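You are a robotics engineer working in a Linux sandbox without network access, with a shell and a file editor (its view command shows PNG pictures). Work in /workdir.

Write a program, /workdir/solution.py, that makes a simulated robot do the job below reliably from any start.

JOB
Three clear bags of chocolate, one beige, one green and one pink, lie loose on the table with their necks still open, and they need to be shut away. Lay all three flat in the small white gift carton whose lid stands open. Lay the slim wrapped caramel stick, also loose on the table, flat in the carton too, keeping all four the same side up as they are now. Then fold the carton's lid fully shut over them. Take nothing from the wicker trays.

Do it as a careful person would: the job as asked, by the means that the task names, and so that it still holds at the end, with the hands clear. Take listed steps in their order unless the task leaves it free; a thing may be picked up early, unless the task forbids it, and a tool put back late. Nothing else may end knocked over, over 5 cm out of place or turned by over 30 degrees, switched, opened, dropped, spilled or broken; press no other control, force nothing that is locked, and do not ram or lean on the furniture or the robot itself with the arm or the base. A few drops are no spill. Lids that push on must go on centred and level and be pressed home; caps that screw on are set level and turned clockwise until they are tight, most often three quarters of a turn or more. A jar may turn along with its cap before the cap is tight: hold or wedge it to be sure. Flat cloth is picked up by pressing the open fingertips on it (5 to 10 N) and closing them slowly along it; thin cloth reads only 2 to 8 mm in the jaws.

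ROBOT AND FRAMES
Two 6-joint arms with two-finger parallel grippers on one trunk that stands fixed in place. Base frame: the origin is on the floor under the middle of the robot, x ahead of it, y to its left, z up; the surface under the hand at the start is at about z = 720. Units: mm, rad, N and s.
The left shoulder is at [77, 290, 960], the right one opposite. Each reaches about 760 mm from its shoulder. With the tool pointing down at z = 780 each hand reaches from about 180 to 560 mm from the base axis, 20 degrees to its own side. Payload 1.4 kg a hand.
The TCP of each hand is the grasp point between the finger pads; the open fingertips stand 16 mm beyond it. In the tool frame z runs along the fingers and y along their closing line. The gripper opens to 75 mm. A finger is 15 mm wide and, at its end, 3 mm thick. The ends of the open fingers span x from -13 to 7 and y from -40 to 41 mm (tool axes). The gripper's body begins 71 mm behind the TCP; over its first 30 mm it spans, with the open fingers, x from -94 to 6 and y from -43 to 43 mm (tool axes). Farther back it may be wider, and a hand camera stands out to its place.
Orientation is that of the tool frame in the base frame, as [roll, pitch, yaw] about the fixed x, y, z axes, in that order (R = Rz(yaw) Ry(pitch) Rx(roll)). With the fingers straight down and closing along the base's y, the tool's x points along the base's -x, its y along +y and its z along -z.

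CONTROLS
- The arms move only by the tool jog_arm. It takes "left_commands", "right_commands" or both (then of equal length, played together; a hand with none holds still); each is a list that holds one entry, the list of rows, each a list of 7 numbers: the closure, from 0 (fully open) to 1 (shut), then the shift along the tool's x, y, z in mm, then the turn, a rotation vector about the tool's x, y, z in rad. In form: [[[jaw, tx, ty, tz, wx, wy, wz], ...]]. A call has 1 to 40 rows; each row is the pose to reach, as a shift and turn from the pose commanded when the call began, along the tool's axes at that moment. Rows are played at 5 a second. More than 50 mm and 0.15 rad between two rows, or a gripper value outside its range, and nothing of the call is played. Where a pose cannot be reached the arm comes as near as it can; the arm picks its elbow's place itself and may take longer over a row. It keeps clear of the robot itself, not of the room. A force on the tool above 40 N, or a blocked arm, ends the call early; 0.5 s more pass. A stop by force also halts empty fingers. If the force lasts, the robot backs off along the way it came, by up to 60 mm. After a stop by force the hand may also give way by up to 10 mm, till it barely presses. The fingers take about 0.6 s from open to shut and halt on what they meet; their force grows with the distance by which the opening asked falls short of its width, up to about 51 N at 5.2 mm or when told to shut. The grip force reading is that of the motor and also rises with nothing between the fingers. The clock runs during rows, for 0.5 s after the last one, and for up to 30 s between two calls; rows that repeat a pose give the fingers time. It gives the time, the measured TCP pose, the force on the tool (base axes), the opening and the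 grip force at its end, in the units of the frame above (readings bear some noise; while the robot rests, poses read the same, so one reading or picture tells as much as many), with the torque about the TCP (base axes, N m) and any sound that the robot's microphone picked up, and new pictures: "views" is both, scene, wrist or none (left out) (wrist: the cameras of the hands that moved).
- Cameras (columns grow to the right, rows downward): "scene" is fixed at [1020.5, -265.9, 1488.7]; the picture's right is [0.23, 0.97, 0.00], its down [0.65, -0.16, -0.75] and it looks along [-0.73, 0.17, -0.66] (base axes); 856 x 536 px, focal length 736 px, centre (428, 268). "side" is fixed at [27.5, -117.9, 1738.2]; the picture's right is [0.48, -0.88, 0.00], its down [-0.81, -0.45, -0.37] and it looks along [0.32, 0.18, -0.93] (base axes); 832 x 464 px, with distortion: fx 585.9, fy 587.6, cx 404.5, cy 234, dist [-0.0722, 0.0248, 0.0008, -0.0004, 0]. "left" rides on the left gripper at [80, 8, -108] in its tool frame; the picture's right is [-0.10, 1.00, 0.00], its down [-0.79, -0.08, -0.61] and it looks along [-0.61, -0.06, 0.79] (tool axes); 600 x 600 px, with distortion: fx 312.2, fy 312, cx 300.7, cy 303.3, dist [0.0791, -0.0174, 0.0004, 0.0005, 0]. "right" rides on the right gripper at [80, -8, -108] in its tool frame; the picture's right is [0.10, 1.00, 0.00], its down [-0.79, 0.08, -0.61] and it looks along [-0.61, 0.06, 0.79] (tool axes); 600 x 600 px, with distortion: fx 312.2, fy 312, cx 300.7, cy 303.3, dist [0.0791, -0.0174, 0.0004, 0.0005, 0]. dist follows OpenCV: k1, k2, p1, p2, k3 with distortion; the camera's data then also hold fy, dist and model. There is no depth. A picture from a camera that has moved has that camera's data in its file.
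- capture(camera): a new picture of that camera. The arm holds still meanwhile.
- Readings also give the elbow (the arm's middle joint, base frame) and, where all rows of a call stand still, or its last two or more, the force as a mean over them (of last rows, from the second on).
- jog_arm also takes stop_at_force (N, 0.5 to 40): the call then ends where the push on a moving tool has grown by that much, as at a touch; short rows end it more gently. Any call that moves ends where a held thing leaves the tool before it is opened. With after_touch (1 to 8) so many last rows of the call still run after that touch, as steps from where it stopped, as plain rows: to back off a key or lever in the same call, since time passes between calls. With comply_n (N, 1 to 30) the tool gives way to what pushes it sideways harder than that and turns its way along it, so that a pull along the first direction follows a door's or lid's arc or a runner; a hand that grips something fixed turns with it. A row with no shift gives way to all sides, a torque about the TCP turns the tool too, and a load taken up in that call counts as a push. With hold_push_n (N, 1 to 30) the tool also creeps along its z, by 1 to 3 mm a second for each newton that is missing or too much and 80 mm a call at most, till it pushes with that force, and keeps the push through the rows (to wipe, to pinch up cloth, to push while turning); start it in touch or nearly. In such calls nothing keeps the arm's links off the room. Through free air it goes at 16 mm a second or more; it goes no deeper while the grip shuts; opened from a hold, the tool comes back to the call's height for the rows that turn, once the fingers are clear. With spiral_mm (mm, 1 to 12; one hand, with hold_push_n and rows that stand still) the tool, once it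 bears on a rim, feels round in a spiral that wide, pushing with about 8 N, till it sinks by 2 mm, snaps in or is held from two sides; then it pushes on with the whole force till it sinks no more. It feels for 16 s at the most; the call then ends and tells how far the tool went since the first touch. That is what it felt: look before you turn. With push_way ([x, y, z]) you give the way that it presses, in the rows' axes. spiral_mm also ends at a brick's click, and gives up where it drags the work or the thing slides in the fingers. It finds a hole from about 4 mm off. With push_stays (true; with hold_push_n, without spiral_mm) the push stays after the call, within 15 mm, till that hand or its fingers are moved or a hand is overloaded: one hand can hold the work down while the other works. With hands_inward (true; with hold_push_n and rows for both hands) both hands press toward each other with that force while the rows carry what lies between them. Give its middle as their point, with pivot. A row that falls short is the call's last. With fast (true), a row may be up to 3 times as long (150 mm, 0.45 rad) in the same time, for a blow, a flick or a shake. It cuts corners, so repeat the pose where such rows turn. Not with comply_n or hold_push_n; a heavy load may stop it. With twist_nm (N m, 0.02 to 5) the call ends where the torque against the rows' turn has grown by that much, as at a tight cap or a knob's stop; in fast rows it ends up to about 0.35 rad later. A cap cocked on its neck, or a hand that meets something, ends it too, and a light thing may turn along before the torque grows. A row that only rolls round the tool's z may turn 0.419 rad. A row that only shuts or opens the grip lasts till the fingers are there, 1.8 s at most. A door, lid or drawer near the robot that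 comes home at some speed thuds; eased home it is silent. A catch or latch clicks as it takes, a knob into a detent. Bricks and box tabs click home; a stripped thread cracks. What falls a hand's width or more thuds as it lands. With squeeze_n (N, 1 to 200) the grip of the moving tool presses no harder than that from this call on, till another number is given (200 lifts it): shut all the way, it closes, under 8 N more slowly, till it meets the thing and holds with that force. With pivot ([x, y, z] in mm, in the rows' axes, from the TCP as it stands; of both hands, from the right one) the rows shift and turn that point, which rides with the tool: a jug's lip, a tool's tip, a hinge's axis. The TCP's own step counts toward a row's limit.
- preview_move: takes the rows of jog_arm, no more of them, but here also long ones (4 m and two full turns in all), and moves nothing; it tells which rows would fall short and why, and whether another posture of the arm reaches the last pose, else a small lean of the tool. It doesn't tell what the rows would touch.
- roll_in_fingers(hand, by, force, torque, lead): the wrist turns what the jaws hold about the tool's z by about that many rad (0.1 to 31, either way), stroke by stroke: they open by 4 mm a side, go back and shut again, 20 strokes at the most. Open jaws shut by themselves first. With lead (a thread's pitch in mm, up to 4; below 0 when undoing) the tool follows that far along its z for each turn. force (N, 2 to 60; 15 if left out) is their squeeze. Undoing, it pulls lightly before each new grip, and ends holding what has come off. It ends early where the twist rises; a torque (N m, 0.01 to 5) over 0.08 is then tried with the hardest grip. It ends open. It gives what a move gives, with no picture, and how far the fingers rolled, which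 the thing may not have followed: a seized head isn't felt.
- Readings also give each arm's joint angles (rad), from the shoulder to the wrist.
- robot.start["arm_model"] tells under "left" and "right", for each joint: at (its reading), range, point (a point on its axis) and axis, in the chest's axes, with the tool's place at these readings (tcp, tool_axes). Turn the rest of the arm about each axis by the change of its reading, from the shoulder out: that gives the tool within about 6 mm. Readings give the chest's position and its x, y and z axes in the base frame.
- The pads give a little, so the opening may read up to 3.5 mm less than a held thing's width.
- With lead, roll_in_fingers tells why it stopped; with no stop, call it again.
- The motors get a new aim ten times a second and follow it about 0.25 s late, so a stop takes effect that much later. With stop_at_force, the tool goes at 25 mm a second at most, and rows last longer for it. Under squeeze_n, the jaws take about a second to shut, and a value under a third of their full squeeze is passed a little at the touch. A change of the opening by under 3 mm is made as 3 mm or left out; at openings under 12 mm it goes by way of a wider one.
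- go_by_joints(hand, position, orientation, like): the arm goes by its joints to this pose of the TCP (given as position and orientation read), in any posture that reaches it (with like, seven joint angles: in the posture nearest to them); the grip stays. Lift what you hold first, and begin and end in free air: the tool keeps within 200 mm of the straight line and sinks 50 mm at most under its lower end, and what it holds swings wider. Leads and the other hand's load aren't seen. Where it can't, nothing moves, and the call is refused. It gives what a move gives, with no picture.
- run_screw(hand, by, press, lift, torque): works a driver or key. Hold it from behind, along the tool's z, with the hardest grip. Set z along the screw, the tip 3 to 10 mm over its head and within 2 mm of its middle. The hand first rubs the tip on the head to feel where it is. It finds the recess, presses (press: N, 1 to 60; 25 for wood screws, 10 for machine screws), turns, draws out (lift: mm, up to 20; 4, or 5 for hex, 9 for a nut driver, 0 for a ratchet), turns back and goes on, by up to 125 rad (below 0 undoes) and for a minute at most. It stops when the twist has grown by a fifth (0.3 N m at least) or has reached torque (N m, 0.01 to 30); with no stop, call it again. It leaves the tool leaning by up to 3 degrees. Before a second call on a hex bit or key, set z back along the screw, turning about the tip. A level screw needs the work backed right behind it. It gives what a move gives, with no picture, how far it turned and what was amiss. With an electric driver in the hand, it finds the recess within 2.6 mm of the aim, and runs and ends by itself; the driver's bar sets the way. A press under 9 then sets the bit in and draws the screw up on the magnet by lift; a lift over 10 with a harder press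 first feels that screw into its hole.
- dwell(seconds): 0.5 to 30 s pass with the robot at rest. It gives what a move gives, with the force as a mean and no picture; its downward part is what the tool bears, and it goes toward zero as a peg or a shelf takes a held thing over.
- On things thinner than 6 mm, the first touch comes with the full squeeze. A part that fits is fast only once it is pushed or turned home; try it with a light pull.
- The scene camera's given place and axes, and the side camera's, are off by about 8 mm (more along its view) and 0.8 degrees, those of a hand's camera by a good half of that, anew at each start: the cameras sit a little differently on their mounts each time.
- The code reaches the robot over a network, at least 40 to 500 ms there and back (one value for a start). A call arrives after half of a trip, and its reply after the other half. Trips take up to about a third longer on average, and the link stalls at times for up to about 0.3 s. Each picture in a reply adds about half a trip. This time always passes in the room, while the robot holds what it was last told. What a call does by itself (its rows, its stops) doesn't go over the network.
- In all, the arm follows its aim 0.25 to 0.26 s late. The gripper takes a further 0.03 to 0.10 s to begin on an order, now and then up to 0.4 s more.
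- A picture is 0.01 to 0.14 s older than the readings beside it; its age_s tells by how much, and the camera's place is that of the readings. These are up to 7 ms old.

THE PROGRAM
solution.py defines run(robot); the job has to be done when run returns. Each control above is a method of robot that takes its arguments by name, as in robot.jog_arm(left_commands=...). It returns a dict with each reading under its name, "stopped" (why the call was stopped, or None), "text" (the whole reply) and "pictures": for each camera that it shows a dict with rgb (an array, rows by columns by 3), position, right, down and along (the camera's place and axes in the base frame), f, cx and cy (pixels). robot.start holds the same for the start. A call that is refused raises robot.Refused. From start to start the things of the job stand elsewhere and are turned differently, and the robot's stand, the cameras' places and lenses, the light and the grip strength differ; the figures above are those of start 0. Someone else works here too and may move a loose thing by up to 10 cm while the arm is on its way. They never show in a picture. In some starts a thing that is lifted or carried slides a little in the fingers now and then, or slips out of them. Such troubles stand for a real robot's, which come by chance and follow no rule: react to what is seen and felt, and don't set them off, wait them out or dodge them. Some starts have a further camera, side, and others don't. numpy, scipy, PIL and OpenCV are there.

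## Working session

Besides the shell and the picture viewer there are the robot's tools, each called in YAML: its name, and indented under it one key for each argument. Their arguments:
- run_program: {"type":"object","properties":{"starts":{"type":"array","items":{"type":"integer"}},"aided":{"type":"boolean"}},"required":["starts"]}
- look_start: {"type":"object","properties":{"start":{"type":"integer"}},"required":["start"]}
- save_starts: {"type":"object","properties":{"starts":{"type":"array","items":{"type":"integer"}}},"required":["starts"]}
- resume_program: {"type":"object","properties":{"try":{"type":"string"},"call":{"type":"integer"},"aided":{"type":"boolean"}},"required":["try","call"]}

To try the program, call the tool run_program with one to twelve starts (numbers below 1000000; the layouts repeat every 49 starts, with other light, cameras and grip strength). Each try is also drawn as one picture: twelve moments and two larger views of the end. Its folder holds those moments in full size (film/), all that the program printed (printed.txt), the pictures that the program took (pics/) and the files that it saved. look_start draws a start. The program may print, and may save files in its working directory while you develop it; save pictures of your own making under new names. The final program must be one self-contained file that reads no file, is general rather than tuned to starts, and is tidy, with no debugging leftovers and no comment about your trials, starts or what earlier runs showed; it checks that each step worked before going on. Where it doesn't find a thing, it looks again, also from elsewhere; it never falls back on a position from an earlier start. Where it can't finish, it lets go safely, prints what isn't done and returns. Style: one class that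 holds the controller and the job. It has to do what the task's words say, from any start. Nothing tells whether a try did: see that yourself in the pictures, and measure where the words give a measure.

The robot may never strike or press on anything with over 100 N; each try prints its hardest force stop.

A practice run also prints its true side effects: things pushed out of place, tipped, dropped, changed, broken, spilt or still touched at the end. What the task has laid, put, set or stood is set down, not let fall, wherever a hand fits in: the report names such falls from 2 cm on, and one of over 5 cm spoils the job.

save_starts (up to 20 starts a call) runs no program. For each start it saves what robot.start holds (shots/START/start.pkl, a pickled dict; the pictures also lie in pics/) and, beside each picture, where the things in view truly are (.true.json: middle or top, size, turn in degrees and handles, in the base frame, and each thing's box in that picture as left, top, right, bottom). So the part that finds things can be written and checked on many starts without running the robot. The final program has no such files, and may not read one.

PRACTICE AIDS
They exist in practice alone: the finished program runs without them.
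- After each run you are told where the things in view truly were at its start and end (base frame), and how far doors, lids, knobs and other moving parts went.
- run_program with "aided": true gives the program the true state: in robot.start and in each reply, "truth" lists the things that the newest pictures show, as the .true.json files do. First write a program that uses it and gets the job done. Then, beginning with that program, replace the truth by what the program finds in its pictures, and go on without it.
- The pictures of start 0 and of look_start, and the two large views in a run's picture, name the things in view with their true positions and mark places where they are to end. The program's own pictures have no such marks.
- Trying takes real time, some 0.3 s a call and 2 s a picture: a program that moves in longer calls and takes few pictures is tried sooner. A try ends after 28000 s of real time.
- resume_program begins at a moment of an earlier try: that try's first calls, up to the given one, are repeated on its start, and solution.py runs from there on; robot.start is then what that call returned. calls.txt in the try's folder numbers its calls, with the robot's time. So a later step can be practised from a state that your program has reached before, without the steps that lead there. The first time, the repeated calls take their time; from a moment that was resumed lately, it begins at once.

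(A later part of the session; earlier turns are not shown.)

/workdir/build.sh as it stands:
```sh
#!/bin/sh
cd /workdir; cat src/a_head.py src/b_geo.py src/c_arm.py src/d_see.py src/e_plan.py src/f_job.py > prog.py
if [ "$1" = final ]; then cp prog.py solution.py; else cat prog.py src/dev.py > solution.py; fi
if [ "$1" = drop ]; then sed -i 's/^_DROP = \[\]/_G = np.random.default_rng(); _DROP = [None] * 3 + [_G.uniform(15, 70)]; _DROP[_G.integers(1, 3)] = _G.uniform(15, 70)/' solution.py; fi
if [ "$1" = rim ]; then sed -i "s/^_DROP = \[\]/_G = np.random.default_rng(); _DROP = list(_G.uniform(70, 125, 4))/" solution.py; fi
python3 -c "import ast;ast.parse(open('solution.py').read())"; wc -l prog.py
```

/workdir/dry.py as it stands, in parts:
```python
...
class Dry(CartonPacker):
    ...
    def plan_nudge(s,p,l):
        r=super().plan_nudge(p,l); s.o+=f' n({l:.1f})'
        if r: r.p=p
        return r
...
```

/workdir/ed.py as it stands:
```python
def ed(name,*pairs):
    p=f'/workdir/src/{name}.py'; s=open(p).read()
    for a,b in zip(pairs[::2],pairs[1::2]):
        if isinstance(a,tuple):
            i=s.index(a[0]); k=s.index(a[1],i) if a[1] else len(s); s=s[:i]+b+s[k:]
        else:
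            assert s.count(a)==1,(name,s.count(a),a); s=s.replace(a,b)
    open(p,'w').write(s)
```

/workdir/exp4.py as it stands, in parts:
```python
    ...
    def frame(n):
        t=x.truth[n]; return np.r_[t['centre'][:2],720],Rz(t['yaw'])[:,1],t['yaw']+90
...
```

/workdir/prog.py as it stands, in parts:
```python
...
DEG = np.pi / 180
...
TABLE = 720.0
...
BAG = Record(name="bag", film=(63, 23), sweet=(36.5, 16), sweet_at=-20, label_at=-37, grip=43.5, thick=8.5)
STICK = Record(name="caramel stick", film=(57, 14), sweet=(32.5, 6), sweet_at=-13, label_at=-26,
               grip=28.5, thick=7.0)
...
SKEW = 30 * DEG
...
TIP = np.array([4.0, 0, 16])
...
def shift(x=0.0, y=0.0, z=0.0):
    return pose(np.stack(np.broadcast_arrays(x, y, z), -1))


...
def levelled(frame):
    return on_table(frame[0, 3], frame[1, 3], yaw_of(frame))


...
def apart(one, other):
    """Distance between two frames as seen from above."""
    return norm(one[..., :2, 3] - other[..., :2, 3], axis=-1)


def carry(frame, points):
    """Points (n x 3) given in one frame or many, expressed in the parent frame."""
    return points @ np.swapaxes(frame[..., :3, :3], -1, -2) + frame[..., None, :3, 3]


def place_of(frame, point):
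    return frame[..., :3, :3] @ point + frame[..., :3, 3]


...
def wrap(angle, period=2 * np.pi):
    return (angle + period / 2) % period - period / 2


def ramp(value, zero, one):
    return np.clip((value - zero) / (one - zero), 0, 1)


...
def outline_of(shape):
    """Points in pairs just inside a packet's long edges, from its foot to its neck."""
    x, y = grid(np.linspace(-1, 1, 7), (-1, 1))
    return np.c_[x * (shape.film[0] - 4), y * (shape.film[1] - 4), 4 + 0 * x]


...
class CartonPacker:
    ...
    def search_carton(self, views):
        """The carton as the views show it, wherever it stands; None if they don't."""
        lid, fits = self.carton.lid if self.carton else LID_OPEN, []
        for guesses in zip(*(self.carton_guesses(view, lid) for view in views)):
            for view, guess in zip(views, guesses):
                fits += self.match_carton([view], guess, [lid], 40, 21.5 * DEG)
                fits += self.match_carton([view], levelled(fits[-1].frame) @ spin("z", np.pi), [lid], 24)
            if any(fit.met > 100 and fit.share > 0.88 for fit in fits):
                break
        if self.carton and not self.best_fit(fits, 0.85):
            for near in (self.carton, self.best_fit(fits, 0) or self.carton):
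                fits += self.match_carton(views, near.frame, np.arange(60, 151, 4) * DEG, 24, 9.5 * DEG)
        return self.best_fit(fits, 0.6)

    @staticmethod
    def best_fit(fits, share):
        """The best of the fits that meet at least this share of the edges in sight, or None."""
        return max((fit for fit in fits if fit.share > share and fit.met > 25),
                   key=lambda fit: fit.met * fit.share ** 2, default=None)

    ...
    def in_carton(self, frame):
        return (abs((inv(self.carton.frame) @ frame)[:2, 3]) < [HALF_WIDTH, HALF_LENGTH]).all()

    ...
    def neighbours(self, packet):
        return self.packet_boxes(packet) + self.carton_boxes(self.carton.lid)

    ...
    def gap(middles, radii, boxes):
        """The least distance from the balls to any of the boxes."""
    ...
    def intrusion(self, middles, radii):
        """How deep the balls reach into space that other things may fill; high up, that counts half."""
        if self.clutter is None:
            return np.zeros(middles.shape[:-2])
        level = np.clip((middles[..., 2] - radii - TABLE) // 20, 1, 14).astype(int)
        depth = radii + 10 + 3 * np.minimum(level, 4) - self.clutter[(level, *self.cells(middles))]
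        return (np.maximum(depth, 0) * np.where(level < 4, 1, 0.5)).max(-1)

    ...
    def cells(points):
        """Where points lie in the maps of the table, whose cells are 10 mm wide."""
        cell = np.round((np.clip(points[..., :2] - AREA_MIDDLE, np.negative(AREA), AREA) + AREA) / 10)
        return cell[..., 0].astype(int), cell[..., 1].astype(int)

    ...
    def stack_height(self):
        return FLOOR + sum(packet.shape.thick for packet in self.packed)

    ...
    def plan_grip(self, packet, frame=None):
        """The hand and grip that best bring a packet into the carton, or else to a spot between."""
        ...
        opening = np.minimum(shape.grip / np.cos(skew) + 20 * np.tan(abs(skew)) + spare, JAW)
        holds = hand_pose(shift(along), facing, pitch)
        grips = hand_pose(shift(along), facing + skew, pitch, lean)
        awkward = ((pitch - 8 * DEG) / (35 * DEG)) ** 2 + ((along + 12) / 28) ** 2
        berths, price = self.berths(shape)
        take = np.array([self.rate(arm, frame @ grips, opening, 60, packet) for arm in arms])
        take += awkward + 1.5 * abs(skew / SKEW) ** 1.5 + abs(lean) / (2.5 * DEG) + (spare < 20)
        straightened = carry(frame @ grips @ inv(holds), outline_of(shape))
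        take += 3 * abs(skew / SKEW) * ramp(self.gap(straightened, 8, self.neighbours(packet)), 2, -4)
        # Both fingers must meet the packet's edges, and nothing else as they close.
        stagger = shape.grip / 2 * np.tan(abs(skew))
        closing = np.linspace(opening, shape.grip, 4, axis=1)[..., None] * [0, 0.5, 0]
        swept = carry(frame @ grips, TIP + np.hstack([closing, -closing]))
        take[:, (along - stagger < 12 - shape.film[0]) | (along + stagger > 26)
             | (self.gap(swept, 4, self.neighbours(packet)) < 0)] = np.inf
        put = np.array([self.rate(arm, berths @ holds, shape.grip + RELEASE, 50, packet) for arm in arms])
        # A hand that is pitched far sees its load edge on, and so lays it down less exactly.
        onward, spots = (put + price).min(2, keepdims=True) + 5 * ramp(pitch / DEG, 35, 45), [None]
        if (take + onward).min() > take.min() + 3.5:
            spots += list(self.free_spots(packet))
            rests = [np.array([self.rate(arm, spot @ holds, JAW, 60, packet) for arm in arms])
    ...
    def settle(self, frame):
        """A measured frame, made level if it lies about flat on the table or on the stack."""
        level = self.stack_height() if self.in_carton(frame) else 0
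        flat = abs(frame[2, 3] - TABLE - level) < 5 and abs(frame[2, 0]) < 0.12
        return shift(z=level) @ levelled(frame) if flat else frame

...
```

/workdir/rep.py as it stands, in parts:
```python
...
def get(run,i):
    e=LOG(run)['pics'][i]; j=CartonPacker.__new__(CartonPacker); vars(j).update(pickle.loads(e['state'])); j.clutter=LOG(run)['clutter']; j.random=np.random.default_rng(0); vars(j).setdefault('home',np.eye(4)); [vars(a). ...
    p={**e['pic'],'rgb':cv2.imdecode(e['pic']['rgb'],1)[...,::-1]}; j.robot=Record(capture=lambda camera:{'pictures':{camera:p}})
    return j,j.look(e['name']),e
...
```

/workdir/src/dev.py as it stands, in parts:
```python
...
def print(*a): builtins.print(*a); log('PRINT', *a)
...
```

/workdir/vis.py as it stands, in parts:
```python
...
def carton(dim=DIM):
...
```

```bash
cd /workdir && python3 - <<'E'
from ed import ed
ed('f_job',
('        """A measured frame, made level','        return shift(z=level) @ levelled(frame) if flat'),
'''        """A measured frame, made level if it lies about flat on the stack or on the table."""
        level, rise, slope = (self.stack_height(), 5, 0.12) if self.in_carton(frame) else (0, 15, 0.22)
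        flat = abs(frame[2, 3] - TABLE - level) < rise and abs(frame[2, 0]) < slope
''')
ed('e_plan',
'''        take += 3 * abs(skew / SKEW) * ramp(self.gap(straightened, 8, self.neighbours(packet)), 2, -4)
''','''        take += 3 * abs(skew / SKEW) * (ramp(self.gap(straightened, 8, self.neighbours(packet)), 2, -4)
                                        + ramp(self.intrusion(straightened, 0), 0, 12))
''',
'TIP + np.hstack([closing, -closing]))','np.hstack([TIP + closing, TIP - closing, closing, -closing]))')
ed('d_see',
'''        return self.best_fit(fits, 0.6)
''','''        if self.home is not None:
            fits = [fit for fit in fits if apart(fit.frame, self.carton.frame) < 150 or fit.share > 0.85]
        return self.best_fit(fits, 0.6)
''')
E
./build.sh; cat > t65.py <<'E'
from rep import *
def show(j,p):
    b=j.plan_grip(p); print(' grip',round(b.cost,1),b.arm.hand,'p',round(np.arcsin(-b.hold[2,0])/DEG),'s',round(wrap(np.arctan2(b.grip[1,1],b.grip[0,1])-np.pi/2,np.pi)/DEG),'a',place_of(b.grip,TIP)[0].round(),'w',round(b.opening),b.spot is not None, 'intr',j.intrusion(carry(p.frame@b.grip@inv(b.hold),outline_of(p.shape)),0), j.intrusion(carry(p.frame,outline_of(p.shape)),0))
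    r=j.plan_nudge(p,b.cost); print(' nudge',r and (round(r.cost,1),place_of(inv(p.frame)@r.tools[0],TIP)[:2],(r.tools[-1]-r.tools[0])[:2,3]))
j,v,e=get('052_start3067',57)
for p in j.loose: p.shape=BAG if p.shape.name=='bag' else STICK
p=[p for p in j.loose if p.frame[1,3]<-250][0]; show(j,p)
print(j.clutter[0][j.cells(carry(p.frame,outline_of(BAG)))],j.clutter[1][j.cells(carry(p.frame,outline_of(BAG)))])
j,v,e=get('052_start3071',58); p=Record(shape=BAG,frame=j.stray.frame); show(j,p); p.frame=j.settle(p.frame); show(j,p)
j,v,e=get('052_start3071',103); p=Record(shape=BAG,frame=j.settle(j.stray.frame)); show(j,p)
E
export OMP_NUM_THREADS=1 OPENBLAS_NUM_THREADS=1; python3 t65.py; cat dry.py
```

```text
1620 prog.py
 grip 7.5 right p -22 s 30 a -12.0 w 75 True intr 3.0 0.0
 nudge (np.float64(2.5), array([-20., -39.]), array([-11.73,  74.08]))
[20.   60.   30.   60.   30.   70.   30.   70.   35.97 63.94 30.   70.   35.97 73.94] [20.   60.   30.   60.   30.   70.   30.   70.   35.97 63.94 30.   70.   35.97 73.94]
 grip inf left p -45 s -30 a -45.0 w 75 False intr 0.0 0.0
 nudge (np.float64(0.5), array([-20.,  -0.]), array([48.24, 57.43]))
 grip inf left p -45 s -30 a -45.0 w 75 False intr 0.0 0.0
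 nudge (np.float64(0.4), array([-20.,  -0.]), array([48.24, 57.43]))
 grip inf right p -45 s -30 a -45.0 w 75 False intr 0.0 0.0
 nudge (np.float64(0.1), array([-20.,  -0.]), array([46.48, 58.86]))
from rep import *
import rep,builtins
from summ import truth
N={'filled almond bag':BAG,'filled matcha bag':BAG,'filled strawberry bag':BAG,'spare caramel slim stick':STICK}
class Dry(CartonPacker):
    def follow(s,a,W,pace):
        q=np.zeros(7); q[JOINTS]=W[-1]; s.readings[a.hand+'_joint angles']=q
    def lower(s,a,t,d=0,firm=1): s.follow(a,[s.joints_for(a,t)[0]],0); return 0
    def set_jaw(s,a,w): a.jaw=w; s.readings[a.hand+'_width']=w or (s.cur.shape.grip if s.cur else 0)
    def look(s,n): return None
    def refind(s,*a): pass
    def check_hold(s,*a): pass
    def see_lid(s,a): s.travel(a,s.viewpoints(a,place_of(s.carton.frame,[0,0,RIM]))[0])
    def survey(s): s.make_way(); return []
    def toll(s,a,w):
        c,l=super().toll(a,w); s.nt+=1; s.lack=l[c.argmin()]; return c,l
    def route(s,a,g):
        s.nt=0; r=super().route(a,g); s.o+=f' [{s.nt}:{s.lack:.0f}]' if s.nt>3 else ''
        if a.held:
            z=max(place_of(s.tool_at(a,np.linspace(p,q,8)),TIP)[:,2].max() for p,q in zip(r,r[1:]))-TABLE; s.o+=f' ^{z:.0f}' if z>100 else ''
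        return r
    def plan_fold(s): r=super().plan_fold(); s.o+=f' F{r.cost:.1f}'; return r
    def shove_carton(s,w):
        p=s.plan_shove(w); s.o+=f' SHOVE{p.cost:.1f}'; r=super().shove_carton(w)
        if r: d=(p.tools[1]-p.tools[0])[:3,3]; s.carton.frame=pose(d/norm(d)*33)@s.carton.frame
        return r
    def plan_nudge(s,p,l):
        r=super().plan_nudge(p,l); s.o+=f' n({l:.1f})'
        if r: r.p=p
        return r
    def push(s,p,deep):
        super().push(p,deep); d=(p.tools[1]-p.tools[0])[:3,3]
        if deep:
            drag=norm(place_of(p.tools[0],TIP)-place_of(p.p.frame,[p.p.shape.sweet_at,0,0]))<3
            p.p.frame=pose(d/norm(d)*(2*norm(d)-10))@p.p.frame; s.o+=(' DRAG' if drag else ' NUDGE')+f'{2*norm(d):.0f}/{p.cost:.1f}'
    def prepare(s):
        s.home=s.carton.frame
        s.make_way()
        for a in s.arms.values():
            c=s.viewpoints(a,place_of(s.carton.frame,[15,0,55])); s.travel(a,c[0]); s.park(a)
    def pick(s,p,b):
        s.cur=p; s.o+=f" |{b.cost:.1f}{b.arm.hand[0]}"+(f" p{np.arcsin(-b.hold[2,0])/DEG:.0f} s{wrap(np.arctan2(b.grip[1,1],b.grip[0,1])-np.pi/2,np.pi)/DEG:.0f}" if b.cost>2 else '')+('' if b.spot is None else ' RELAY'); super().pick(p,b)
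    def part_with(s,a,f): super().part_with(a,f); s.last=s.stray; s.cur=None
    def set_aside(s,a,sp): super().set_aside(a,sp); s.loose.append(Record(frame=levelled(s.last.frame),shape=s.last.shape,score=2,rosy=0))
    def lay(s,a):
        h,level=a.held,s.stack_height(); tool=s.landing(a,None)
        s.travel(a,s.joints_for(a,shift(*20*tool[:2,0],RIM+28-level)@tool)[0]); s.set_down(a,s.landing(a,None),RIM+16-level)
        return Record(frame=shift(z=level)@levelled(s.stray.frame),shape=h.shape,sweet=1)
def setup(s,noise=0):
    d=pickle.load(open(f'shots/{s%100}/start.pkl','rb')); j=Dry(Record(start=d,Refused=KeyError,capture=lambda camera:d)); T=truth(s%100); g=T['gift carton']; gc=g.get('top',g.get('centre'))
    j.carton=Record(frame=on_table(*gc[:2],g['yaw']*DEG),lid=LID_OPEN); j.o=f'{s:2d}'; j.cur=None
    j.loose=[Record(frame=on_table(*T[n]['centre'][:2],(T[n]['yaw']+90)*DEG),shape=N[n],score=2,rosy=0) for n in N]
    h=np.zeros((73,133)); h[:12]=1; h[:,:26]=120
    j.clutter=10*np.array([cv2.distanceTransform(np.uint8(h<=20*l),cv2.DIST_L2,5).clip(0,99)-cv2.distanceTransform(np.uint8(h>20*l),cv2.DIST_L2,5) for l in range(15)])
    if os.path.exists(f'/workdir/clut/{s%100}.pkl'): j.clutter=pickle.load(open(f'/workdir/clut/{s%100}.pkl','rb')); j.o+='*'
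    if s>=100:
        for a in j.arms.values(): a.offset=np.random.default_rng(s).normal(0,1,6)*MISREAD; a.base+=(j.chain(a,HOME)[0]-j.tool_at(a,HOME))[:3,3]
    if s>=200:
        r=np.random.default_rng(s)
        for p in j.loose:
            for _ in range(30):
                w=r.uniform(0,7); f=shift(*r.uniform(50,100)*np.array([np.cos(w),np.sin(w)]))@p.frame@spin('z',r.normal(0,.3)); o=carry(f,outline_of(p.shape))
                if j.gap(o,14,j.neighbours(p))>0 and j.clutter[1][j.cells(o)].min()>10 and o[:,0].min()>165 and f[0,3]>190 and not j.in_carton(f) and min(apart(f,pose(a.points[0])) for a in j.arms.values())<630: p.frame=f; break
    return j
def one(s):
    j=setup(s); t=time.time()
    def p(x): j.o+=' '+x
    rep.print=p; j.run(); return j.o.replace('The job is done.','ok')[:330]+f' {time.time()-t:.0f}s'
if __name__=='__main__':
    from multiprocessing import Pool
    for o in Pool(2).imap(one,[int(a) for a in sys.argv[1:]] or range(49)): print(o,flush=True)
```

```bash
cd /workdir && ls && cat build.sh && md5sum solution.py final_v7.py && diff -r src src_v7 | head -300
```

```text
L.sh
S.sh
an1.py
an2.py
an3.py
an4.py
an5.py
an6.py
build.sh
cal.pkl
cal5.pkl
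clut
dry.py
dry2.py
dry_new.txt
e1.py
e2.py
ed.py
exp1.py
exp2.py
exp3.py
exp4.py
exp5.py
exp6.py
explib.py
final_v6.py
final_v7.py
fits.pkl
flips.pkl
keep
kin.py
mont.py
off.py
p1.py
p2.py
pics
pm.py
prog.py
prog_old.py
rep.py
resume.sh
runs
shots
solution.py
src
src_v1
src_v2
src_v3
src_v4
src_v5
src_v6
src_v7
start0
strays.pkl
summ.py
t1.py
t10.py
t11.py
t12.py
t13.py
t14.py
t15.py
t16.py
t17.py
t18.py
t19.py
t2.py
t20.py
t21.py
t22.py
t23.py
t24.py
t25.py
t26.py
t27.py
t28.py
t29.py
t3.py
t30.py
t31.npy
t31.py
t32.pkl
t32.py
t33.py
t34.py
t35.py
t36.pkl
t36.py
t37.py
t38.py
t39.py
t4.py
t40.py
t41.py
t42.py
t43.py
t44.py
t45.py
t46.py
t47.py
t48.py
t49.py
t5.py
t50.py
t50_0.pkl
t50_1.pkl
t51.py
t52.py
t52_0.pkl
t52_1.pkl
t53.py
t54.py
t54_0.pkl
t54_1.pkl
t55.py
t56.py
t57.py
t58.py
t59.py
t6.py
t60.pkl
t60.py
t61.py
t62.py
t63.py
t64.py
t65.py
t7.py
t8.py
t9.py
t_plan.py
t_see.py
t_see2.py
t_see3.py
v
vis.py
#!/bin/sh
cd /workdir; cat src/a_head.py src/b_geo.py src/c_arm.py src/d_see.py src/e_plan.py src/f_job.py > prog.py
if [ "$1" = final ]; then cp prog.py solution.py; else cat prog.py src/dev.py > solution.py; fi
if [ "$1" = drop ]; then sed -i 's/^_DROP = \[\]/_G = np.random.default_rng(); _DROP = [None] * 3 + [_G.uniform(15, 70)]; _DROP[_G.integers(1, 3)] = _G.uniform(15, 70)/' solution.py; fi
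if [ "$1" = rim ]; then sed -i "s/^_DROP = \[\]/_G = np.random.default_rng(); _DROP = list(_G.uniform(70, 125, 4))/" solution.py; fi
python3 -c "import ast;ast.parse(open('solution.py').read())"; wc -l prog.py
db6ae1d43107fd6ed7dc14a37ce9af22  solution.py
c99fc8a2024a3270a85397c2f8e9d97d  final_v7.py
diff -r src/c_arm.py src_v7/c_arm.py
125c125
<         for tolerance in (0.7, 0.7, 1.5, 2.2):
---
>         for _ in range(3):
128c128,129
<             if norm((self.tool_at(arm) - tool)[:3, 3] / [3, 3, self.slack(arm, tool)]) < tolerance:
---
>             miss = norm((self.tool_at(arm) - tool)[:3, 3] / [3, 3, self.slack(arm, tool)])
>             if miss < 0.7:
130c131,132
<         raise RuntimeError(f"the {arm.hand} hand stays short of its aim")
---
>         if miss > 2.2:
>             raise RuntimeError(f"the {arm.hand} hand stays short of its aim")
diff -r src/d_see.py src_v7/d_see.py
182,183d181
<         if self.home is not None:
<             fits = [fit for fit in fits if apart(fit.frame, self.carton.frame) < 150 or fit.share > 0.85]
232,234d229
<     def on_bare_table(self, frame):
<         return frame[2, 3] < TABLE + 1 and not self.in_carton(frame)
< 
333,337d327
<         # Clear film with the white carton behind it would pass for a label.
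<         carton = np.zeros_like(view.hidden)
<         for face in carton_faces(self.carton.lid):
<             cover(carton, project(view, carry(self.carton.frame, face)))
<         hidden = np.maximum(hidden, sample(carton, pixels))
350,351c340
<         fit = self.fit_packet(view, overturned, frame, 6, 4 * DEG, 1.0, rosy[printed].mean())
<         return fit if fit.sweet > 0.48 else packet
---
>         return self.fit_packet(view, overturned, frame, 6, 4 * DEG, 1.0, rosy[printed].mean())
diff -r src/dev.py src_v7/dev.py
97c97
< _wrap('leave_stray', lambda s, r, p: f"{r} {_tc()}")
---
> _wrap('leave_stray', lambda s, r, p: f"{r} whole{p.whole} {_tc()}")
diff -r src/e_plan.py src_v7/e_plan.py
194,195c194
<         take += 3 * abs(skew / SKEW) * (ramp(self.gap(straightened, 8, self.neighbours(packet)), 2, -4)
<                                         + ramp(self.intrusion(straightened, 0), 0, 12))
---
>         take += 3 * abs(skew / SKEW) * ramp(self.gap(straightened, 8, self.neighbours(packet)), 2, -4)
199c198
<         swept = carry(frame @ grips, np.hstack([TIP + closing, TIP - closing, closing, -closing]))
---
>         swept = carry(frame @ grips, TIP + np.hstack([closing, -closing]))
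diff -r src/f_job.py src_v7/f_job.py
172,174c172,174
<         """A measured frame, made level if it lies about flat on the stack or on the table."""
<         level, rise, slope = (self.stack_height(), 5, 0.12) if self.in_carton(frame) else (0, 15, 0.22)
<         flat = abs(frame[2, 3] - TABLE - level) < rise and abs(frame[2, 0]) < slope
---
>         """A measured frame, made level if it lies about flat on the table or on the stack."""
>         level = self.stack_height() if self.in_carton(frame) else 0
>         flat = abs(frame[2, 3] - TABLE - level) < 5 and abs(frame[2, 0]) < 0.12
215c215
<         if cost > 3 and self.on_bare_table(packet.frame):
---
>         if cost > 3 and packet.frame[2, 3] < TABLE + 1 and not self.in_carton(packet.frame):
341c341
<         held, level, self.pushes = arm.held, self.stack_height(), 0
---
>         held, level = arm.held, self.stack_height()
395,396d394
<         elif not self.on_bare_table(packet.frame):
<             self.set_aside(plan.arm, self.free_spots())
403,408c401
<         """Work on till the carton holds so many packets: first the bags, then the stick.
< 
<         After a setback, a stray packet on the table is looked for afresh, like any loose one.
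<         """
<         if self.stray and self.on_bare_table(self.stray.frame):
<             self.stray = None
---
>         """Work on till the carton holds so many packets: first the bags, then the stick."""
```

```bash
cd /workdir && cat dry.py | head -60; export OMP_NUM_THREADS=1 OPENBLAS_NUM_THREADS=1; ./build.sh final; cp solution.py final_v8.py; rm -rf src_v8; cp -r src src_v8; awk 'length>110' solution.py | wc -l; python3 -m pyflakes solution.py 2>&1 | head; nproc; tail -5 dry_new.txt
```

```text
from rep import *
import rep,builtins
from summ import truth
N={'filled almond bag':BAG,'filled matcha bag':BAG,'filled strawberry bag':BAG,'spare caramel slim stick':STICK}
class Dry(CartonPacker):
    def follow(s,a,W,pace):
        q=np.zeros(7); q[JOINTS]=W[-1]; s.readings[a.hand+'_joint angles']=q
    def lower(s,a,t,d=0,firm=1): s.follow(a,[s.joints_for(a,t)[0]],0); return 0
    def set_jaw(s,a,w): a.jaw=w; s.readings[a.hand+'_width']=w or (s.cur.shape.grip if s.cur else 0)
    def look(s,n): return None
    def refind(s,*a): pass
    def check_hold(s,*a): pass
    def see_lid(s,a): s.travel(a,s.viewpoints(a,place_of(s.carton.frame,[0,0,RIM]))[0])
    def survey(s): s.make_way(); return []
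    def toll(s,a,w):
        c,l=super().toll(a,w); s.nt+=1; s.lack=l[c.argmin()]; return c,l
    def route(s,a,g):
        s.nt=0; r=super().route(a,g); s.o+=f' [{s.nt}:{s.lack:.0f}]' if s.nt>3 else ''
        if a.held:
            z=max(place_of(s.tool_at(a,np.linspace(p,q,8)),TIP)[:,2].max() for p,q in zip(r,r[1:]))-TABLE; s.o+=f' ^{z:.0f}' if z>100 else ''
        return r
    def plan_fold(s): r=super().plan_fold(); s.o+=f' F{r.cost:.1f}'; return r
    def shove_carton(s,w):
        p=s.plan_shove(w); s.o+=f' SHOVE{p.cost:.1f}'; r=super().shove_carton(w)
        if r: d=(p.tools[1]-p.tools[0])[:3,3]; s.carton.frame=pose(d/norm(d)*33)@s.carton.frame
        return r
    def plan_nudge(s,p,l):
        r=super().plan_nudge(p,l); s.o+=f' n({l:.1f})'
        if r: r.p=p
        return r
    def push(s,p,deep):
        super().push(p,deep); d=(p.tools[1]-p.tools[0])[:3,3]
        if deep:
            drag=norm(place_of(p.tools[0],TIP)-place_of(p.p.frame,[p.p.shape.sweet_at,0,0]))<3
            p.p.frame=pose(d/norm(d)*(2*norm(d)-10))@p.p.frame; s.o+=(' DRAG' if drag else ' NUDGE')+f'{2*norm(d):.0f}/{p.cost:.1f}'
    def prepare(s):
        s.home=s.carton.frame
        s.make_way()
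        for a in s.arms.values():
            c=s.viewpoints(a,place_of(s.carton.frame,[15,0,55])); s.travel(a,c[0]); s.park(a)
    def pick(s,p,b):
        s.cur=p; s.o+=f" |{b.cost:.1f}{b.arm.hand[0]}"+(f" p{np.arcsin(-b.hold[2,0])/DEG:.0f} s{wrap(np.arctan2(b.grip[1,1],b.grip[0,1])-np.pi/2,np.pi)/DEG:.0f}" if b.cost>2 else '')+('' if b.spot is None else ' RELAY'); super().pick(p,b)
    def part_with(s,a,f): super().part_with(a,f); s.last=s.stray; s.cur=None
    def set_aside(s,a,sp): super().set_aside(a,sp); s.loose.append(Record(frame=levelled(s.last.frame),shape=s.last.shape,score=2,rosy=0))
    def lay(s,a):
        h,level=a.held,s.stack_height(); tool=s.landing(a,None)
        s.travel(a,s.joints_for(a,shift(*20*tool[:2,0],RIM+28-level)@tool)[0]); s.set_down(a,s.landing(a,None),RIM+16-level)
        return Record(frame=shift(z=level)@levelled(s.stray.frame),shape=h.shape,sweet=1)
def setup(s,noise=0):
    d=pickle.load(open(f'shots/{s%100}/start.pkl','rb')); j=Dry(Record(start=d,Refused=KeyError,capture=lambda camera:d)); T=truth(s%100); g=T['gift carton']; gc=g.get('top',g.get('centre'))
    j.carton=Record(frame=on_table(*gc[:2],g['yaw']*DEG),lid=LID_OPEN); j.o=f'{s:2d}'; j.cur=None
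    j.loose=[Record(frame=on_table(*T[n]['centre'][:2],(T[n]['yaw']+90)*DEG),shape=N[n],score=2,rosy=0) for n in N]
    h=np.zeros((73,133)); h[:12]=1; h[:,:26]=120
    j.clutter=10*np.array([cv2.distanceTransform(np.uint8(h<=20*l),cv2.DIST_L2,5).clip(0,99)-cv2.distanceTransform(np.uint8(h>20*l),cv2.DIST_L2,5) for l in range(15)])
    if os.path.exists(f'/workdir/clut/{s%100}.pkl'): j.clutter=pickle.load(open(f'/workdir/clut/{s%100}.pkl','rb')); j.o+='*'
    if s>=100:
        for a in j.arms.values(): a.offset=np.random.default_rng(s).normal(0,1,6)*MISREAD; a.base+=(j.chain(a,HOME)[0]-j.tool_at(a,HOME))[:3,3]
    if s>=200:
        r=np.random.default_rng(s)
        for p in j.loose:
1620 prog.py
0
python3.13: No module named pyflakes
1
44* |0.0r |0.1l |0.4r |0.1l F0.0 ok 30s
45 |0.0r |0.1r n(inf) NUDGE140/1.6 |0.0l ^187 |2.6l p38 s10 F0.0 ok 36s
46 |0.0l |0.0r |0.7r |0.9l F0.0 ok 29s
47 |0.0l |0.2r |1.5l ^102 |2.4l p-15 s-30 F0.0 ok 28s
48* |0.1l |1.5l ^102 n(4.7) NUDGE75/0.9 |0.4r |0.0l F0.1 ok 19s
```

run_program:
  starts: [3075,3076,3077,3078,3080,3084]
  aided: false

```text
start 3075: the program ran to its end; ended at 599 s after 250 calls; force stops 0; side effects: none; picture: runs/053_start3075/film.png
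truly, at the start (base frame, mm): filled almond bag middle [325.0, -181.0, 724.0], turned 86.0 degrees; gift carton top [326.0, 12.0, 722.0], turned 136.0 degrees; filled matcha bag middle [497.0, -215.0, 724.0], turned 152.0 degrees; filled strawberry bag middle [297.0, 200.0, 724.0], turned -69.0 degrees; spare caramel slim stick middle [600.0, 66.0, 723.0], turned 57.0 degrees; gift carton lid middle [265.0, 70.0, 810.0], turned to 120.1 degrees (shut 0.0, open 150.0); gift carton middle [326.0, 12.0, 739.0], turned 136.0 degrees; berry cake middle [327.0, -457.0, 760.0], turned -92.0 degrees; berry cake middle [357.0, -458.0, 759.0], turned -93.0 degrees; lemon cake middle [393.0, -456.0, 762.0], turned -92.0 degrees; blueberry name card middle [602.0, -280.0, 734.0], turned -95.0 degrees; lemon cake middle [422.0, -455.0, 762.0], turned -93.0 degrees; lemon cake middle [452.0, -456.0, 764.0], turned -92.0 degrees; blueberry chocolate bar middle [653.0, -286.0, 755.0], turned -99.0 degrees; caramel name card middle [598.0, -348.0, 734.0], turned -94.0 degrees; cake menu card middle [291.0, -501.0, 757.0], turned -93.0 degrees
truly, at the end (base frame, mm): filled almond bag middle [324.0, 12.0, 728.0], turned 136.0 degrees; gift carton top [325.0, 13.0, 722.0], turned 136.0 degrees; filled matcha bag middle [326.0, 14.0, 737.0], turned 136.0 degrees; filled strawberry bag middle [325.0, 9.0, 745.0], turned -44.0 degrees; spare caramel slim stick middle [328.0, 16.0, 753.0], turned -44.0 degrees; gift carton lid middle [328.0, 10.0, 759.0], turned to -0.0 degrees (shut 0.0, open 150.0); berry cake middle [327.0, -457.0, 760.0], turned -92.0 degrees; berry cake middle [357.0, -458.0, 759.0], turned -93.0 degrees; lemon cake middle [393.0, -456.0, 762.0], turned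 -92.0 degrees; lemon cake middle [422.0, -455.0, 762.0], turned -93.0 degrees; lemon cake middle [452.0, -456.0, 764.0], turned -92.0 degrees; cake menu card middle [291.0, -501.0, 757.0], turned -93.0 degrees; pistachio cake middle [332.0, -514.0, 761.0], turned -93.0 degrees; pistachio cake middle [362.0, -515.0, 761.0], turned -93.0 degrees; white cake middle [393.0, -510.0, 762.0], turned -93.0 degrees; white cake middle [425.0, -510.0, 764.0], turned -92.0 degrees
truly, parts that move: gift carton lid turns from 0 (shut) to 150 (open) degrees: 120.1 at the start, -0 to 120.7 on the way, -0 at the end; spray bottle trigger turns from 0 (shut) to 20 (open) degrees: -0 at the start, -0 to -0 on the way, -0 at the end
Setback: the right arm was stopped: stopped in row 14 (right hand): the held thing left the tool; the commanded pose is now the measured one.
The job is done.

start 3076: the program ran to its end; ended at 483 s after 203 calls; force stops 0; side effects: none; picture: runs/053_start3076/film.png
truly, at the start (base frame, mm): filled almond bag middle [568.0, -146.0, 724.0], turned 115.0 degrees; gift carton top [438.0, -53.0, 722.0], turned -140.0 degrees; filled matcha bag middle [664.0, -288.0, 724.0], turned -40.0 degrees; filled strawberry bag middle [358.0, 171.0, 724.0], turned 113.0 degrees; spare caramel slim stick middle [576.0, 191.0, 723.0], turned 131.0 degrees; gift carton lid middle [373.0, -106.0, 810.0], turned to 120.1 degrees (shut 0.0, open 150.0); gift carton middle [438.0, -53.0, 739.0], turned -140.0 degrees
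truly, at the end (base frame, mm): filled almond bag middle [440.0, -60.0, 728.0], turned -140.0 degrees; gift carton top [441.0, -50.0, 722.0], turned -140.0 degrees; filled matcha bag middle [437.0, -52.0, 745.0], turned 39.0 degrees; filled strawberry bag middle [439.0, -56.0, 737.0], turned 40.0 degrees; spare caramel slim stick middle [437.0, -52.0, 753.0], turned 40.0 degrees; gift carton lid middle [443.0, -48.0, 759.0], turned to -0.0 degrees (shut 0.0, open 150.0); spray bottle trigger middle [536.0, 534.0, 945.0], turned to -0.0 degrees (shut 0.0, open 20.0); sponge middle [447.0, 440.0, 736.0]; spray bottle middle [572.0, 539.0, 855.0], turned 8.0 degrees; gift carton middle [441.0, -50.0, 739.0], turned -140.0 degrees
truly, parts that move: gift carton lid turns from 0 (shut) to 150 (open) degrees: 120.1 at the start, -0 to 120.8 on the way, -0 at the end; spray bottle trigger turns from 0 (shut) to 20 (open) degrees: -0 at the start, -0 to -0 on the way, -0 at the end
The job is done.

start 3077: the program ran to its end; ended at 452 s after 191 calls; force stops 0; side effects: none; picture: runs/053_start3077/film.png
truly, at the start (base frame, mm): filled almond bag middle [324.0, 12.0, 724.0], turned -77.0 degrees; gift carton top [294.0, 156.0, 722.0], turned 41.0 degrees; filled matcha bag middle [374.0, -127.0, 724.0], turned -64.0 degrees; filled strawberry bag middle [265.0, 414.0, 724.0], turned 84.0 degrees; spare caramel slim stick middle [447.0, 263.0, 723.0], turned 100.0 degrees; gift carton lid middle [358.0, 211.0, 810.0], turned to 120.1 degrees (shut 0.0, open 150.0); berry cake middle [367.0, -371.0, 760.0], turned -84.0 degrees; cake menu card middle [338.0, -419.0, 757.0], turned -84.0 degrees; berry cake middle [397.0, -367.0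, 759.0], turned -84.0 degrees; pistachio cake middle [380.0, -426.0, 761.0], turned -84.0 degrees; pistachio cake middle [410.0, -423.0, 761.0], turned -85.0 degrees; lemon cake middle [433.0, -360.0, 762.0], turned -84.0 degrees; white cake middle [440.0, -414.0, 762.0], turned -84.0 degrees; lemon cake middle [461.0, -355.0, 762.0], turned -84.0 degrees; white cake middle [472.0, -408.0, 764.0], turned -84.0 degrees; dark cake middle [424.0, -474.0, 757.0], turned -83.0 degrees
truly, at the end (base frame, mm): filled almond bag middle [293.0, 158.0, 745.0], turned 42.0 degrees; gift carton top [294.0, 156.0, 722.0], turned 41.0 degrees; filled matcha bag middle [295.0, 157.0, 728.0], turned 41.0 degrees; filled strawberry bag middle [296.0, 155.0, 737.0], turned 40.0 degrees; spare caramel slim stick middle [292.0, 159.0, 753.0], turned 42.0 degrees; gift carton lid middle [292.0, 153.0, 759.0], turned to -0.0 degrees (shut 0.0, open 150.0); berry cake middle [367.0, -371.0, 760.0], turned -84.0 degrees; berry cake middle [397.0, -367.0, 759.0], turned -84.0 degrees; lemon cake middle [433.0, -360.0, 762.0], turned -84.0 degrees; cake menu card middle [338.0, -419.0, 757.0], turned -84.0 degrees; pistachio cake middle [380.0, -426.0, 761.0], turned -84.0 degrees; lemon cake middle [461.0, -355.0, 762.0], turned -84.0 degrees; pistachio cake middle [410.0, -423.0, 761.0], turned -85.0 degrees; white cake middle [440.0, -414.0, 762.0], turned -84.0 degrees; lemon cake middle [491.0, -352.0, 764.0], turned -84.0 degrees; white cake middle [472.0, -408.0, 764.0], turned -84.0 degrees
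truly, parts that move: gift carton lid turns from 0 (shut) to 150 (open) degrees: 120.1 at the start, -0 to 120.5 on the way, -0 at the end; spray bottle trigger turns from 0 (shut) to 20 (open) degrees: -0 at the start, -0 to -0 on the way, -0 at the end
The job is done.

start 3078: the program ran to its end; ended at 542 s after 220 calls; force stops 0; side effects: none; picture: runs/053_start3078/film.png
truly, at the start (base frame, mm): filled almond bag middle [467.0, -121.0, 724.0], turned -85.0 degrees; gift carton top [374.0, 46.0, 722.0], turned -99.0 degrees; filled matcha bag middle [470.0, -278.0, 724.0], turned -124.0 degrees; filled strawberry bag middle [383.0, 282.0, 724.0], turned 101.0 degrees; spare caramel slim stick middle [563.0, 166.0, 723.0], turned 97.0 degrees; gift carton lid middle [360.0, -37.0, 810.0], turned to 120.1 degrees (shut 0.0, open 150.0); gift carton middle [374.0, 46.0, 739.0], turned -99.0 degrees
truly, at the end (base frame, mm): filled almond bag middle [374.0, 48.0, 745.0], turned -102.0 degrees; gift carton top [374.0, 46.0, 722.0], turned -99.0 degrees; filled matcha bag middle [382.0, 47.0, 737.0], turned -102.0 degrees; filled strawberry bag middle [372.0, 44.0, 728.0], turned 81.0 degrees; spare caramel slim stick middle [369.0, 47.0, 753.0], turned 81.0 degrees; gift carton lid middle [375.0, 49.0, 759.0], turned to -0.0 degrees (shut 0.0, open 150.0); berry cake middle [477.0, -478.0, 760.0], turned -87.0 degrees; berry cake middle [506.0, -476.0, 759.0], turned -88.0 degrees; cake menu card middle [445.0, -524.0, 757.0], turned -88.0 degrees; lemon cake middle [543.0, -471.0, 762.0], turned -88.0 degrees; pistachio cake middle [486.0, -533.0, 761.0], turned -88.0 degrees; gift carton middle [374.0, 46.0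, 739.0], turned -99.0 degrees; lemon cake middle [572.0, -468.0, 762.0], turned -88.0 degrees; pistachio cake middle [516.0, -532.0, 761.0], turned -88.0 degrees; white cake middle [547.0, -525.0, 762.0], turned -88.0 degrees; lemon cake middle [601.0, -467.0, 764.0], turned -88.0 degrees
truly, parts that move: gift carton lid turns from 0 (shut) to 150 (open) degrees: 120.1 at the start, -0 to 120.7 on the way, -0 at the end
Setback: the bag is not where it was seen.
The job is done.

start 3080: the program ran to its end; ended at 482 s after 209 calls; force stops 0; side effects: none; picture: runs/053_start3080/film.png
truly, at the start (base frame, mm): filled almond bag middle [302.0, -103.0, 724.0], turned 172.0 degrees; gift carton top [333.0, 129.0, 722.0], turned -166.0 degrees; filled matcha bag middle [460.0, -126.0, 724.0], turned 9.0 degrees; filled strawberry bag middle [258.0, 277.0, 724.0], turned 88.0 degrees; spare caramel slim stick middle [526.0, 291.0, 723.0], turned -76.0 degrees; gift carton lid middle [252.0, 108.0, 810.0], turned to 120.1 degrees (shut 0.0, open 150.0); gift carton middle [333.0, 129.0, 739.0], turned -166.0 degrees; berry cake middle [366.0, -385.0, 760.0], turned -87.0 degrees; berry cake middle [396.0, -384.0, 759.0], turned -87.0 degrees; lemon cake middle [432.0, -378.0, 762.0], turned -87.0 degrees; lemon cake middle [461.0, -375.0, 762.0], turned -87.0 degrees; sponge middle [578.0, 503.0, 736.0]; lemon cake middle [491.0, -373.0, 764.0], turned -87.0 degrees; blueberry name card middle [623.0, -183.0, 734.0], turned -89.0 degrees; cake menu card middle [335.0, -432.0, 757.0], turned -87.0 degrees
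truly, at the end (base frame, mm): filled almond bag middle [336.0, 122.0, 737.0], turned -165.0 degrees; gift carton top [332.0, 129.0, 722.0], turned -166.0 degrees; filled matcha bag middle [332.0, 130.0, 728.0], turned 13.0 degrees; filled strawberry bag middle [333.0, 129.0, 745.0], turned 13.0 degrees; spare caramel slim stick middle [333.0, 126.0, 753.0], turned -166.0 degrees; gift carton lid middle [335.0, 129.0, 759.0], turned to -0.0 degrees (shut 0.0, open 150.0); berry cake middle [366.0, -385.0, 760.0], turned -87.0 degrees; berry cake middle [396.0, -384.0, 759.0], turned -87.0 degrees; lemon cake middle [432.0, -378.0, 762.0], turned -87.0 degrees; cake menu card middle [335.0, -432.0, 757.0], turned -87.0 degrees; lemon cake middle [461.0, -375.0, 762.0], turned -87.0 degrees; pistachio cake middle [376.0, -441.0, 761.0], turned -87.0 degrees; pistachio cake middle [406.0, -439.0, 761.0], turned -87.0 degrees; white cake middle [437.0, -432.0, 762.0], turned -87.0 degrees; lemon cake middle [491.0, -373.0, 764.0], turned -87.0 degrees; white cake middle [469.0, -428.0, 764.0], turned -87.0 degrees
truly, parts that move: gift carton lid turns from 0 (shut) to 150 (open) degrees: 120.1 at the start, -0 to 120.6 on the way, -0 at the end; spray bottle trigger turns from 0 (shut) to 20 (open) degrees: -0 at the start, -0 to -0 on the way, -0 at the end
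Setback: the bag is not where it was seen.
The job is done.

start 3084: the program ran to its end; ended at 633 s after 280 calls; force stops 0; side effects: none; picture: runs/053_start3084/film.png
truly, at the start (base frame, mm): filled almond bag middle [548.0, -62.0, 724.0], turned 7.0 degrees; gift carton top [368.0, -17.0, 722.0], turned 151.0 degrees; filled matcha bag middle [369.0, -237.0, 724.0], turned 89.0 degrees; filled strawberry bag middle [356.0, 221.0, 724.0], turned 57.0 degrees; spare caramel slim stick middle [599.0, 154.0, 723.0], turned -34.0 degrees; gift carton lid middle [295.0, 23.0, 810.0], turned to 120.1 degrees (shut 0.0, open 150.0); gift carton middle [368.0, -17.0, 739.0], turned 151.0 degrees; berry cake middle [410.0, -422.0, 760.0], turned -89.0 degrees; berry cake middle [439.0, -421.0, 759.0], turned -90.0 degrees; lemon cake middle [476.0, -417.0, 762.0], turned -89.0 degrees; lemon cake middle [505.0, -415.0, 762.0], turned -90.0 degrees; cake menu card middle [376.0, -467.0, 757.0], turned -90.0 degrees; lemon cake middle [535.0, -415.0, 764.0], turned -90.0 degrees; pistachio cake middle [417.0, -478.0, 761.0], turned -90.0 degrees; pistachio cake middle [447.0, -478.0, 761.0], turned -90.0 degrees; white cake middle [478.0, -472.0, 762.0], turned -90.0 degrees
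truly, at the end (base frame, mm): filled almond bag middle [379.0, -11.0, 745.0], turned -28.0 degrees; gift carton top [369.0, -17.0, 722.0], turned 151.0 degrees; filled matcha bag middle [374.0, -17.0, 737.0], turned 153.0 degrees; filled strawberry bag middle [372.0, -20.0, 728.0], turned -29.0 degrees; spare caramel slim stick middle [375.0, -14.0, 753.0], turned -37.0 degrees; gift carton lid middle [372.0, -19.0, 759.0], turned to -0.0 degrees (shut 0.0, open 150.0); berry cake middle [410.0, -422.0, 760.0], turned -89.0 degrees; berry cake middle [439.0, -421.0, 759.0], turned -90.0 degrees; cake menu card middle [376.0, -467.0, 757.0], turned -90.0 degrees; lemon cake middle [476.0, -417.0, 762.0], turned -89.0 degrees; pistachio cake middle [417.0, -478.0, 761.0], turned -90.0 degrees; lemon cake middle [505.0, -415.0, 762.0], turned -90.0 degrees; pistachio cake middle [447.0, -478.0, 761.0], turned -90.0 degrees; white cake middle [478.0, -472.0, 762.0], turned -90.0 degrees; lemon cake middle [535.0, -415.0, 764.0], turned -90.0 degrees; white cake middle [510.0, -469.0, 764.0], turned -90.0 degrees
truly, parts that move: gift carton lid turns from 0 (shut) to 150 (open) degrees: 120.1 at the start, -0 to 120.7 on the way, -0 at the end
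Setback: the right arm was stopped: stopped in row 1 (right hand): the held thing left the tool; the commanded pose is now the measured one.
Setback: the bag is not where it was seen.
The job is done.
```

View /workdir/runs/053_start3084/film.png

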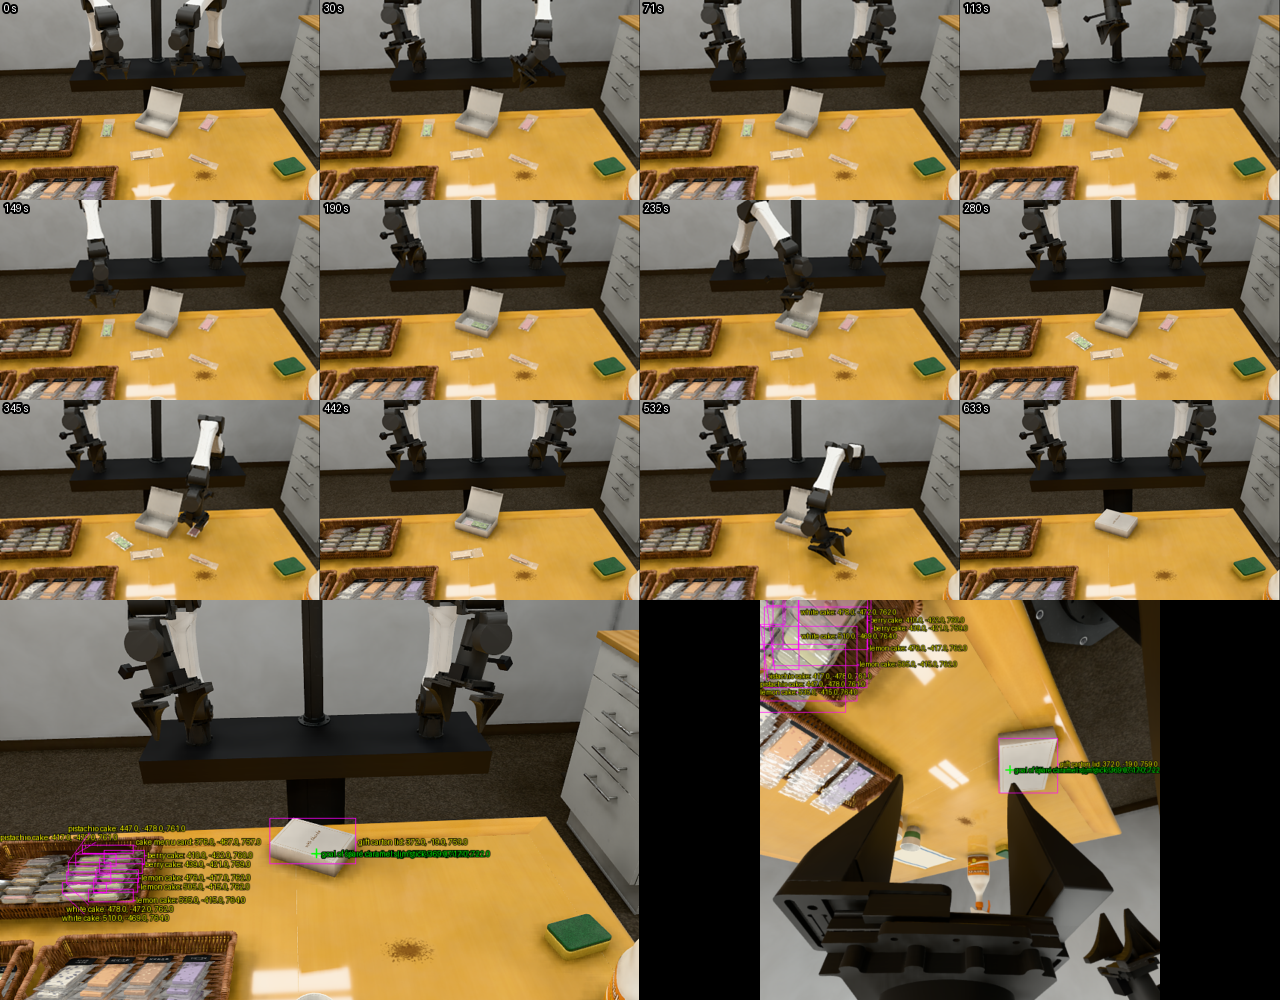

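```bash
cd /workdir && df -h . | tail -1; du -sh runs; md5sum solution.py final_v8.py
```

```text
/dev/vda        252G  5.2G   76G   7% /
2.5G	runs
e56deb7e7b7a91cf481ea77c5931a74b  solution.py
e56deb7e7b7a91cf481ea77c5931a74b  final_v8.py
```

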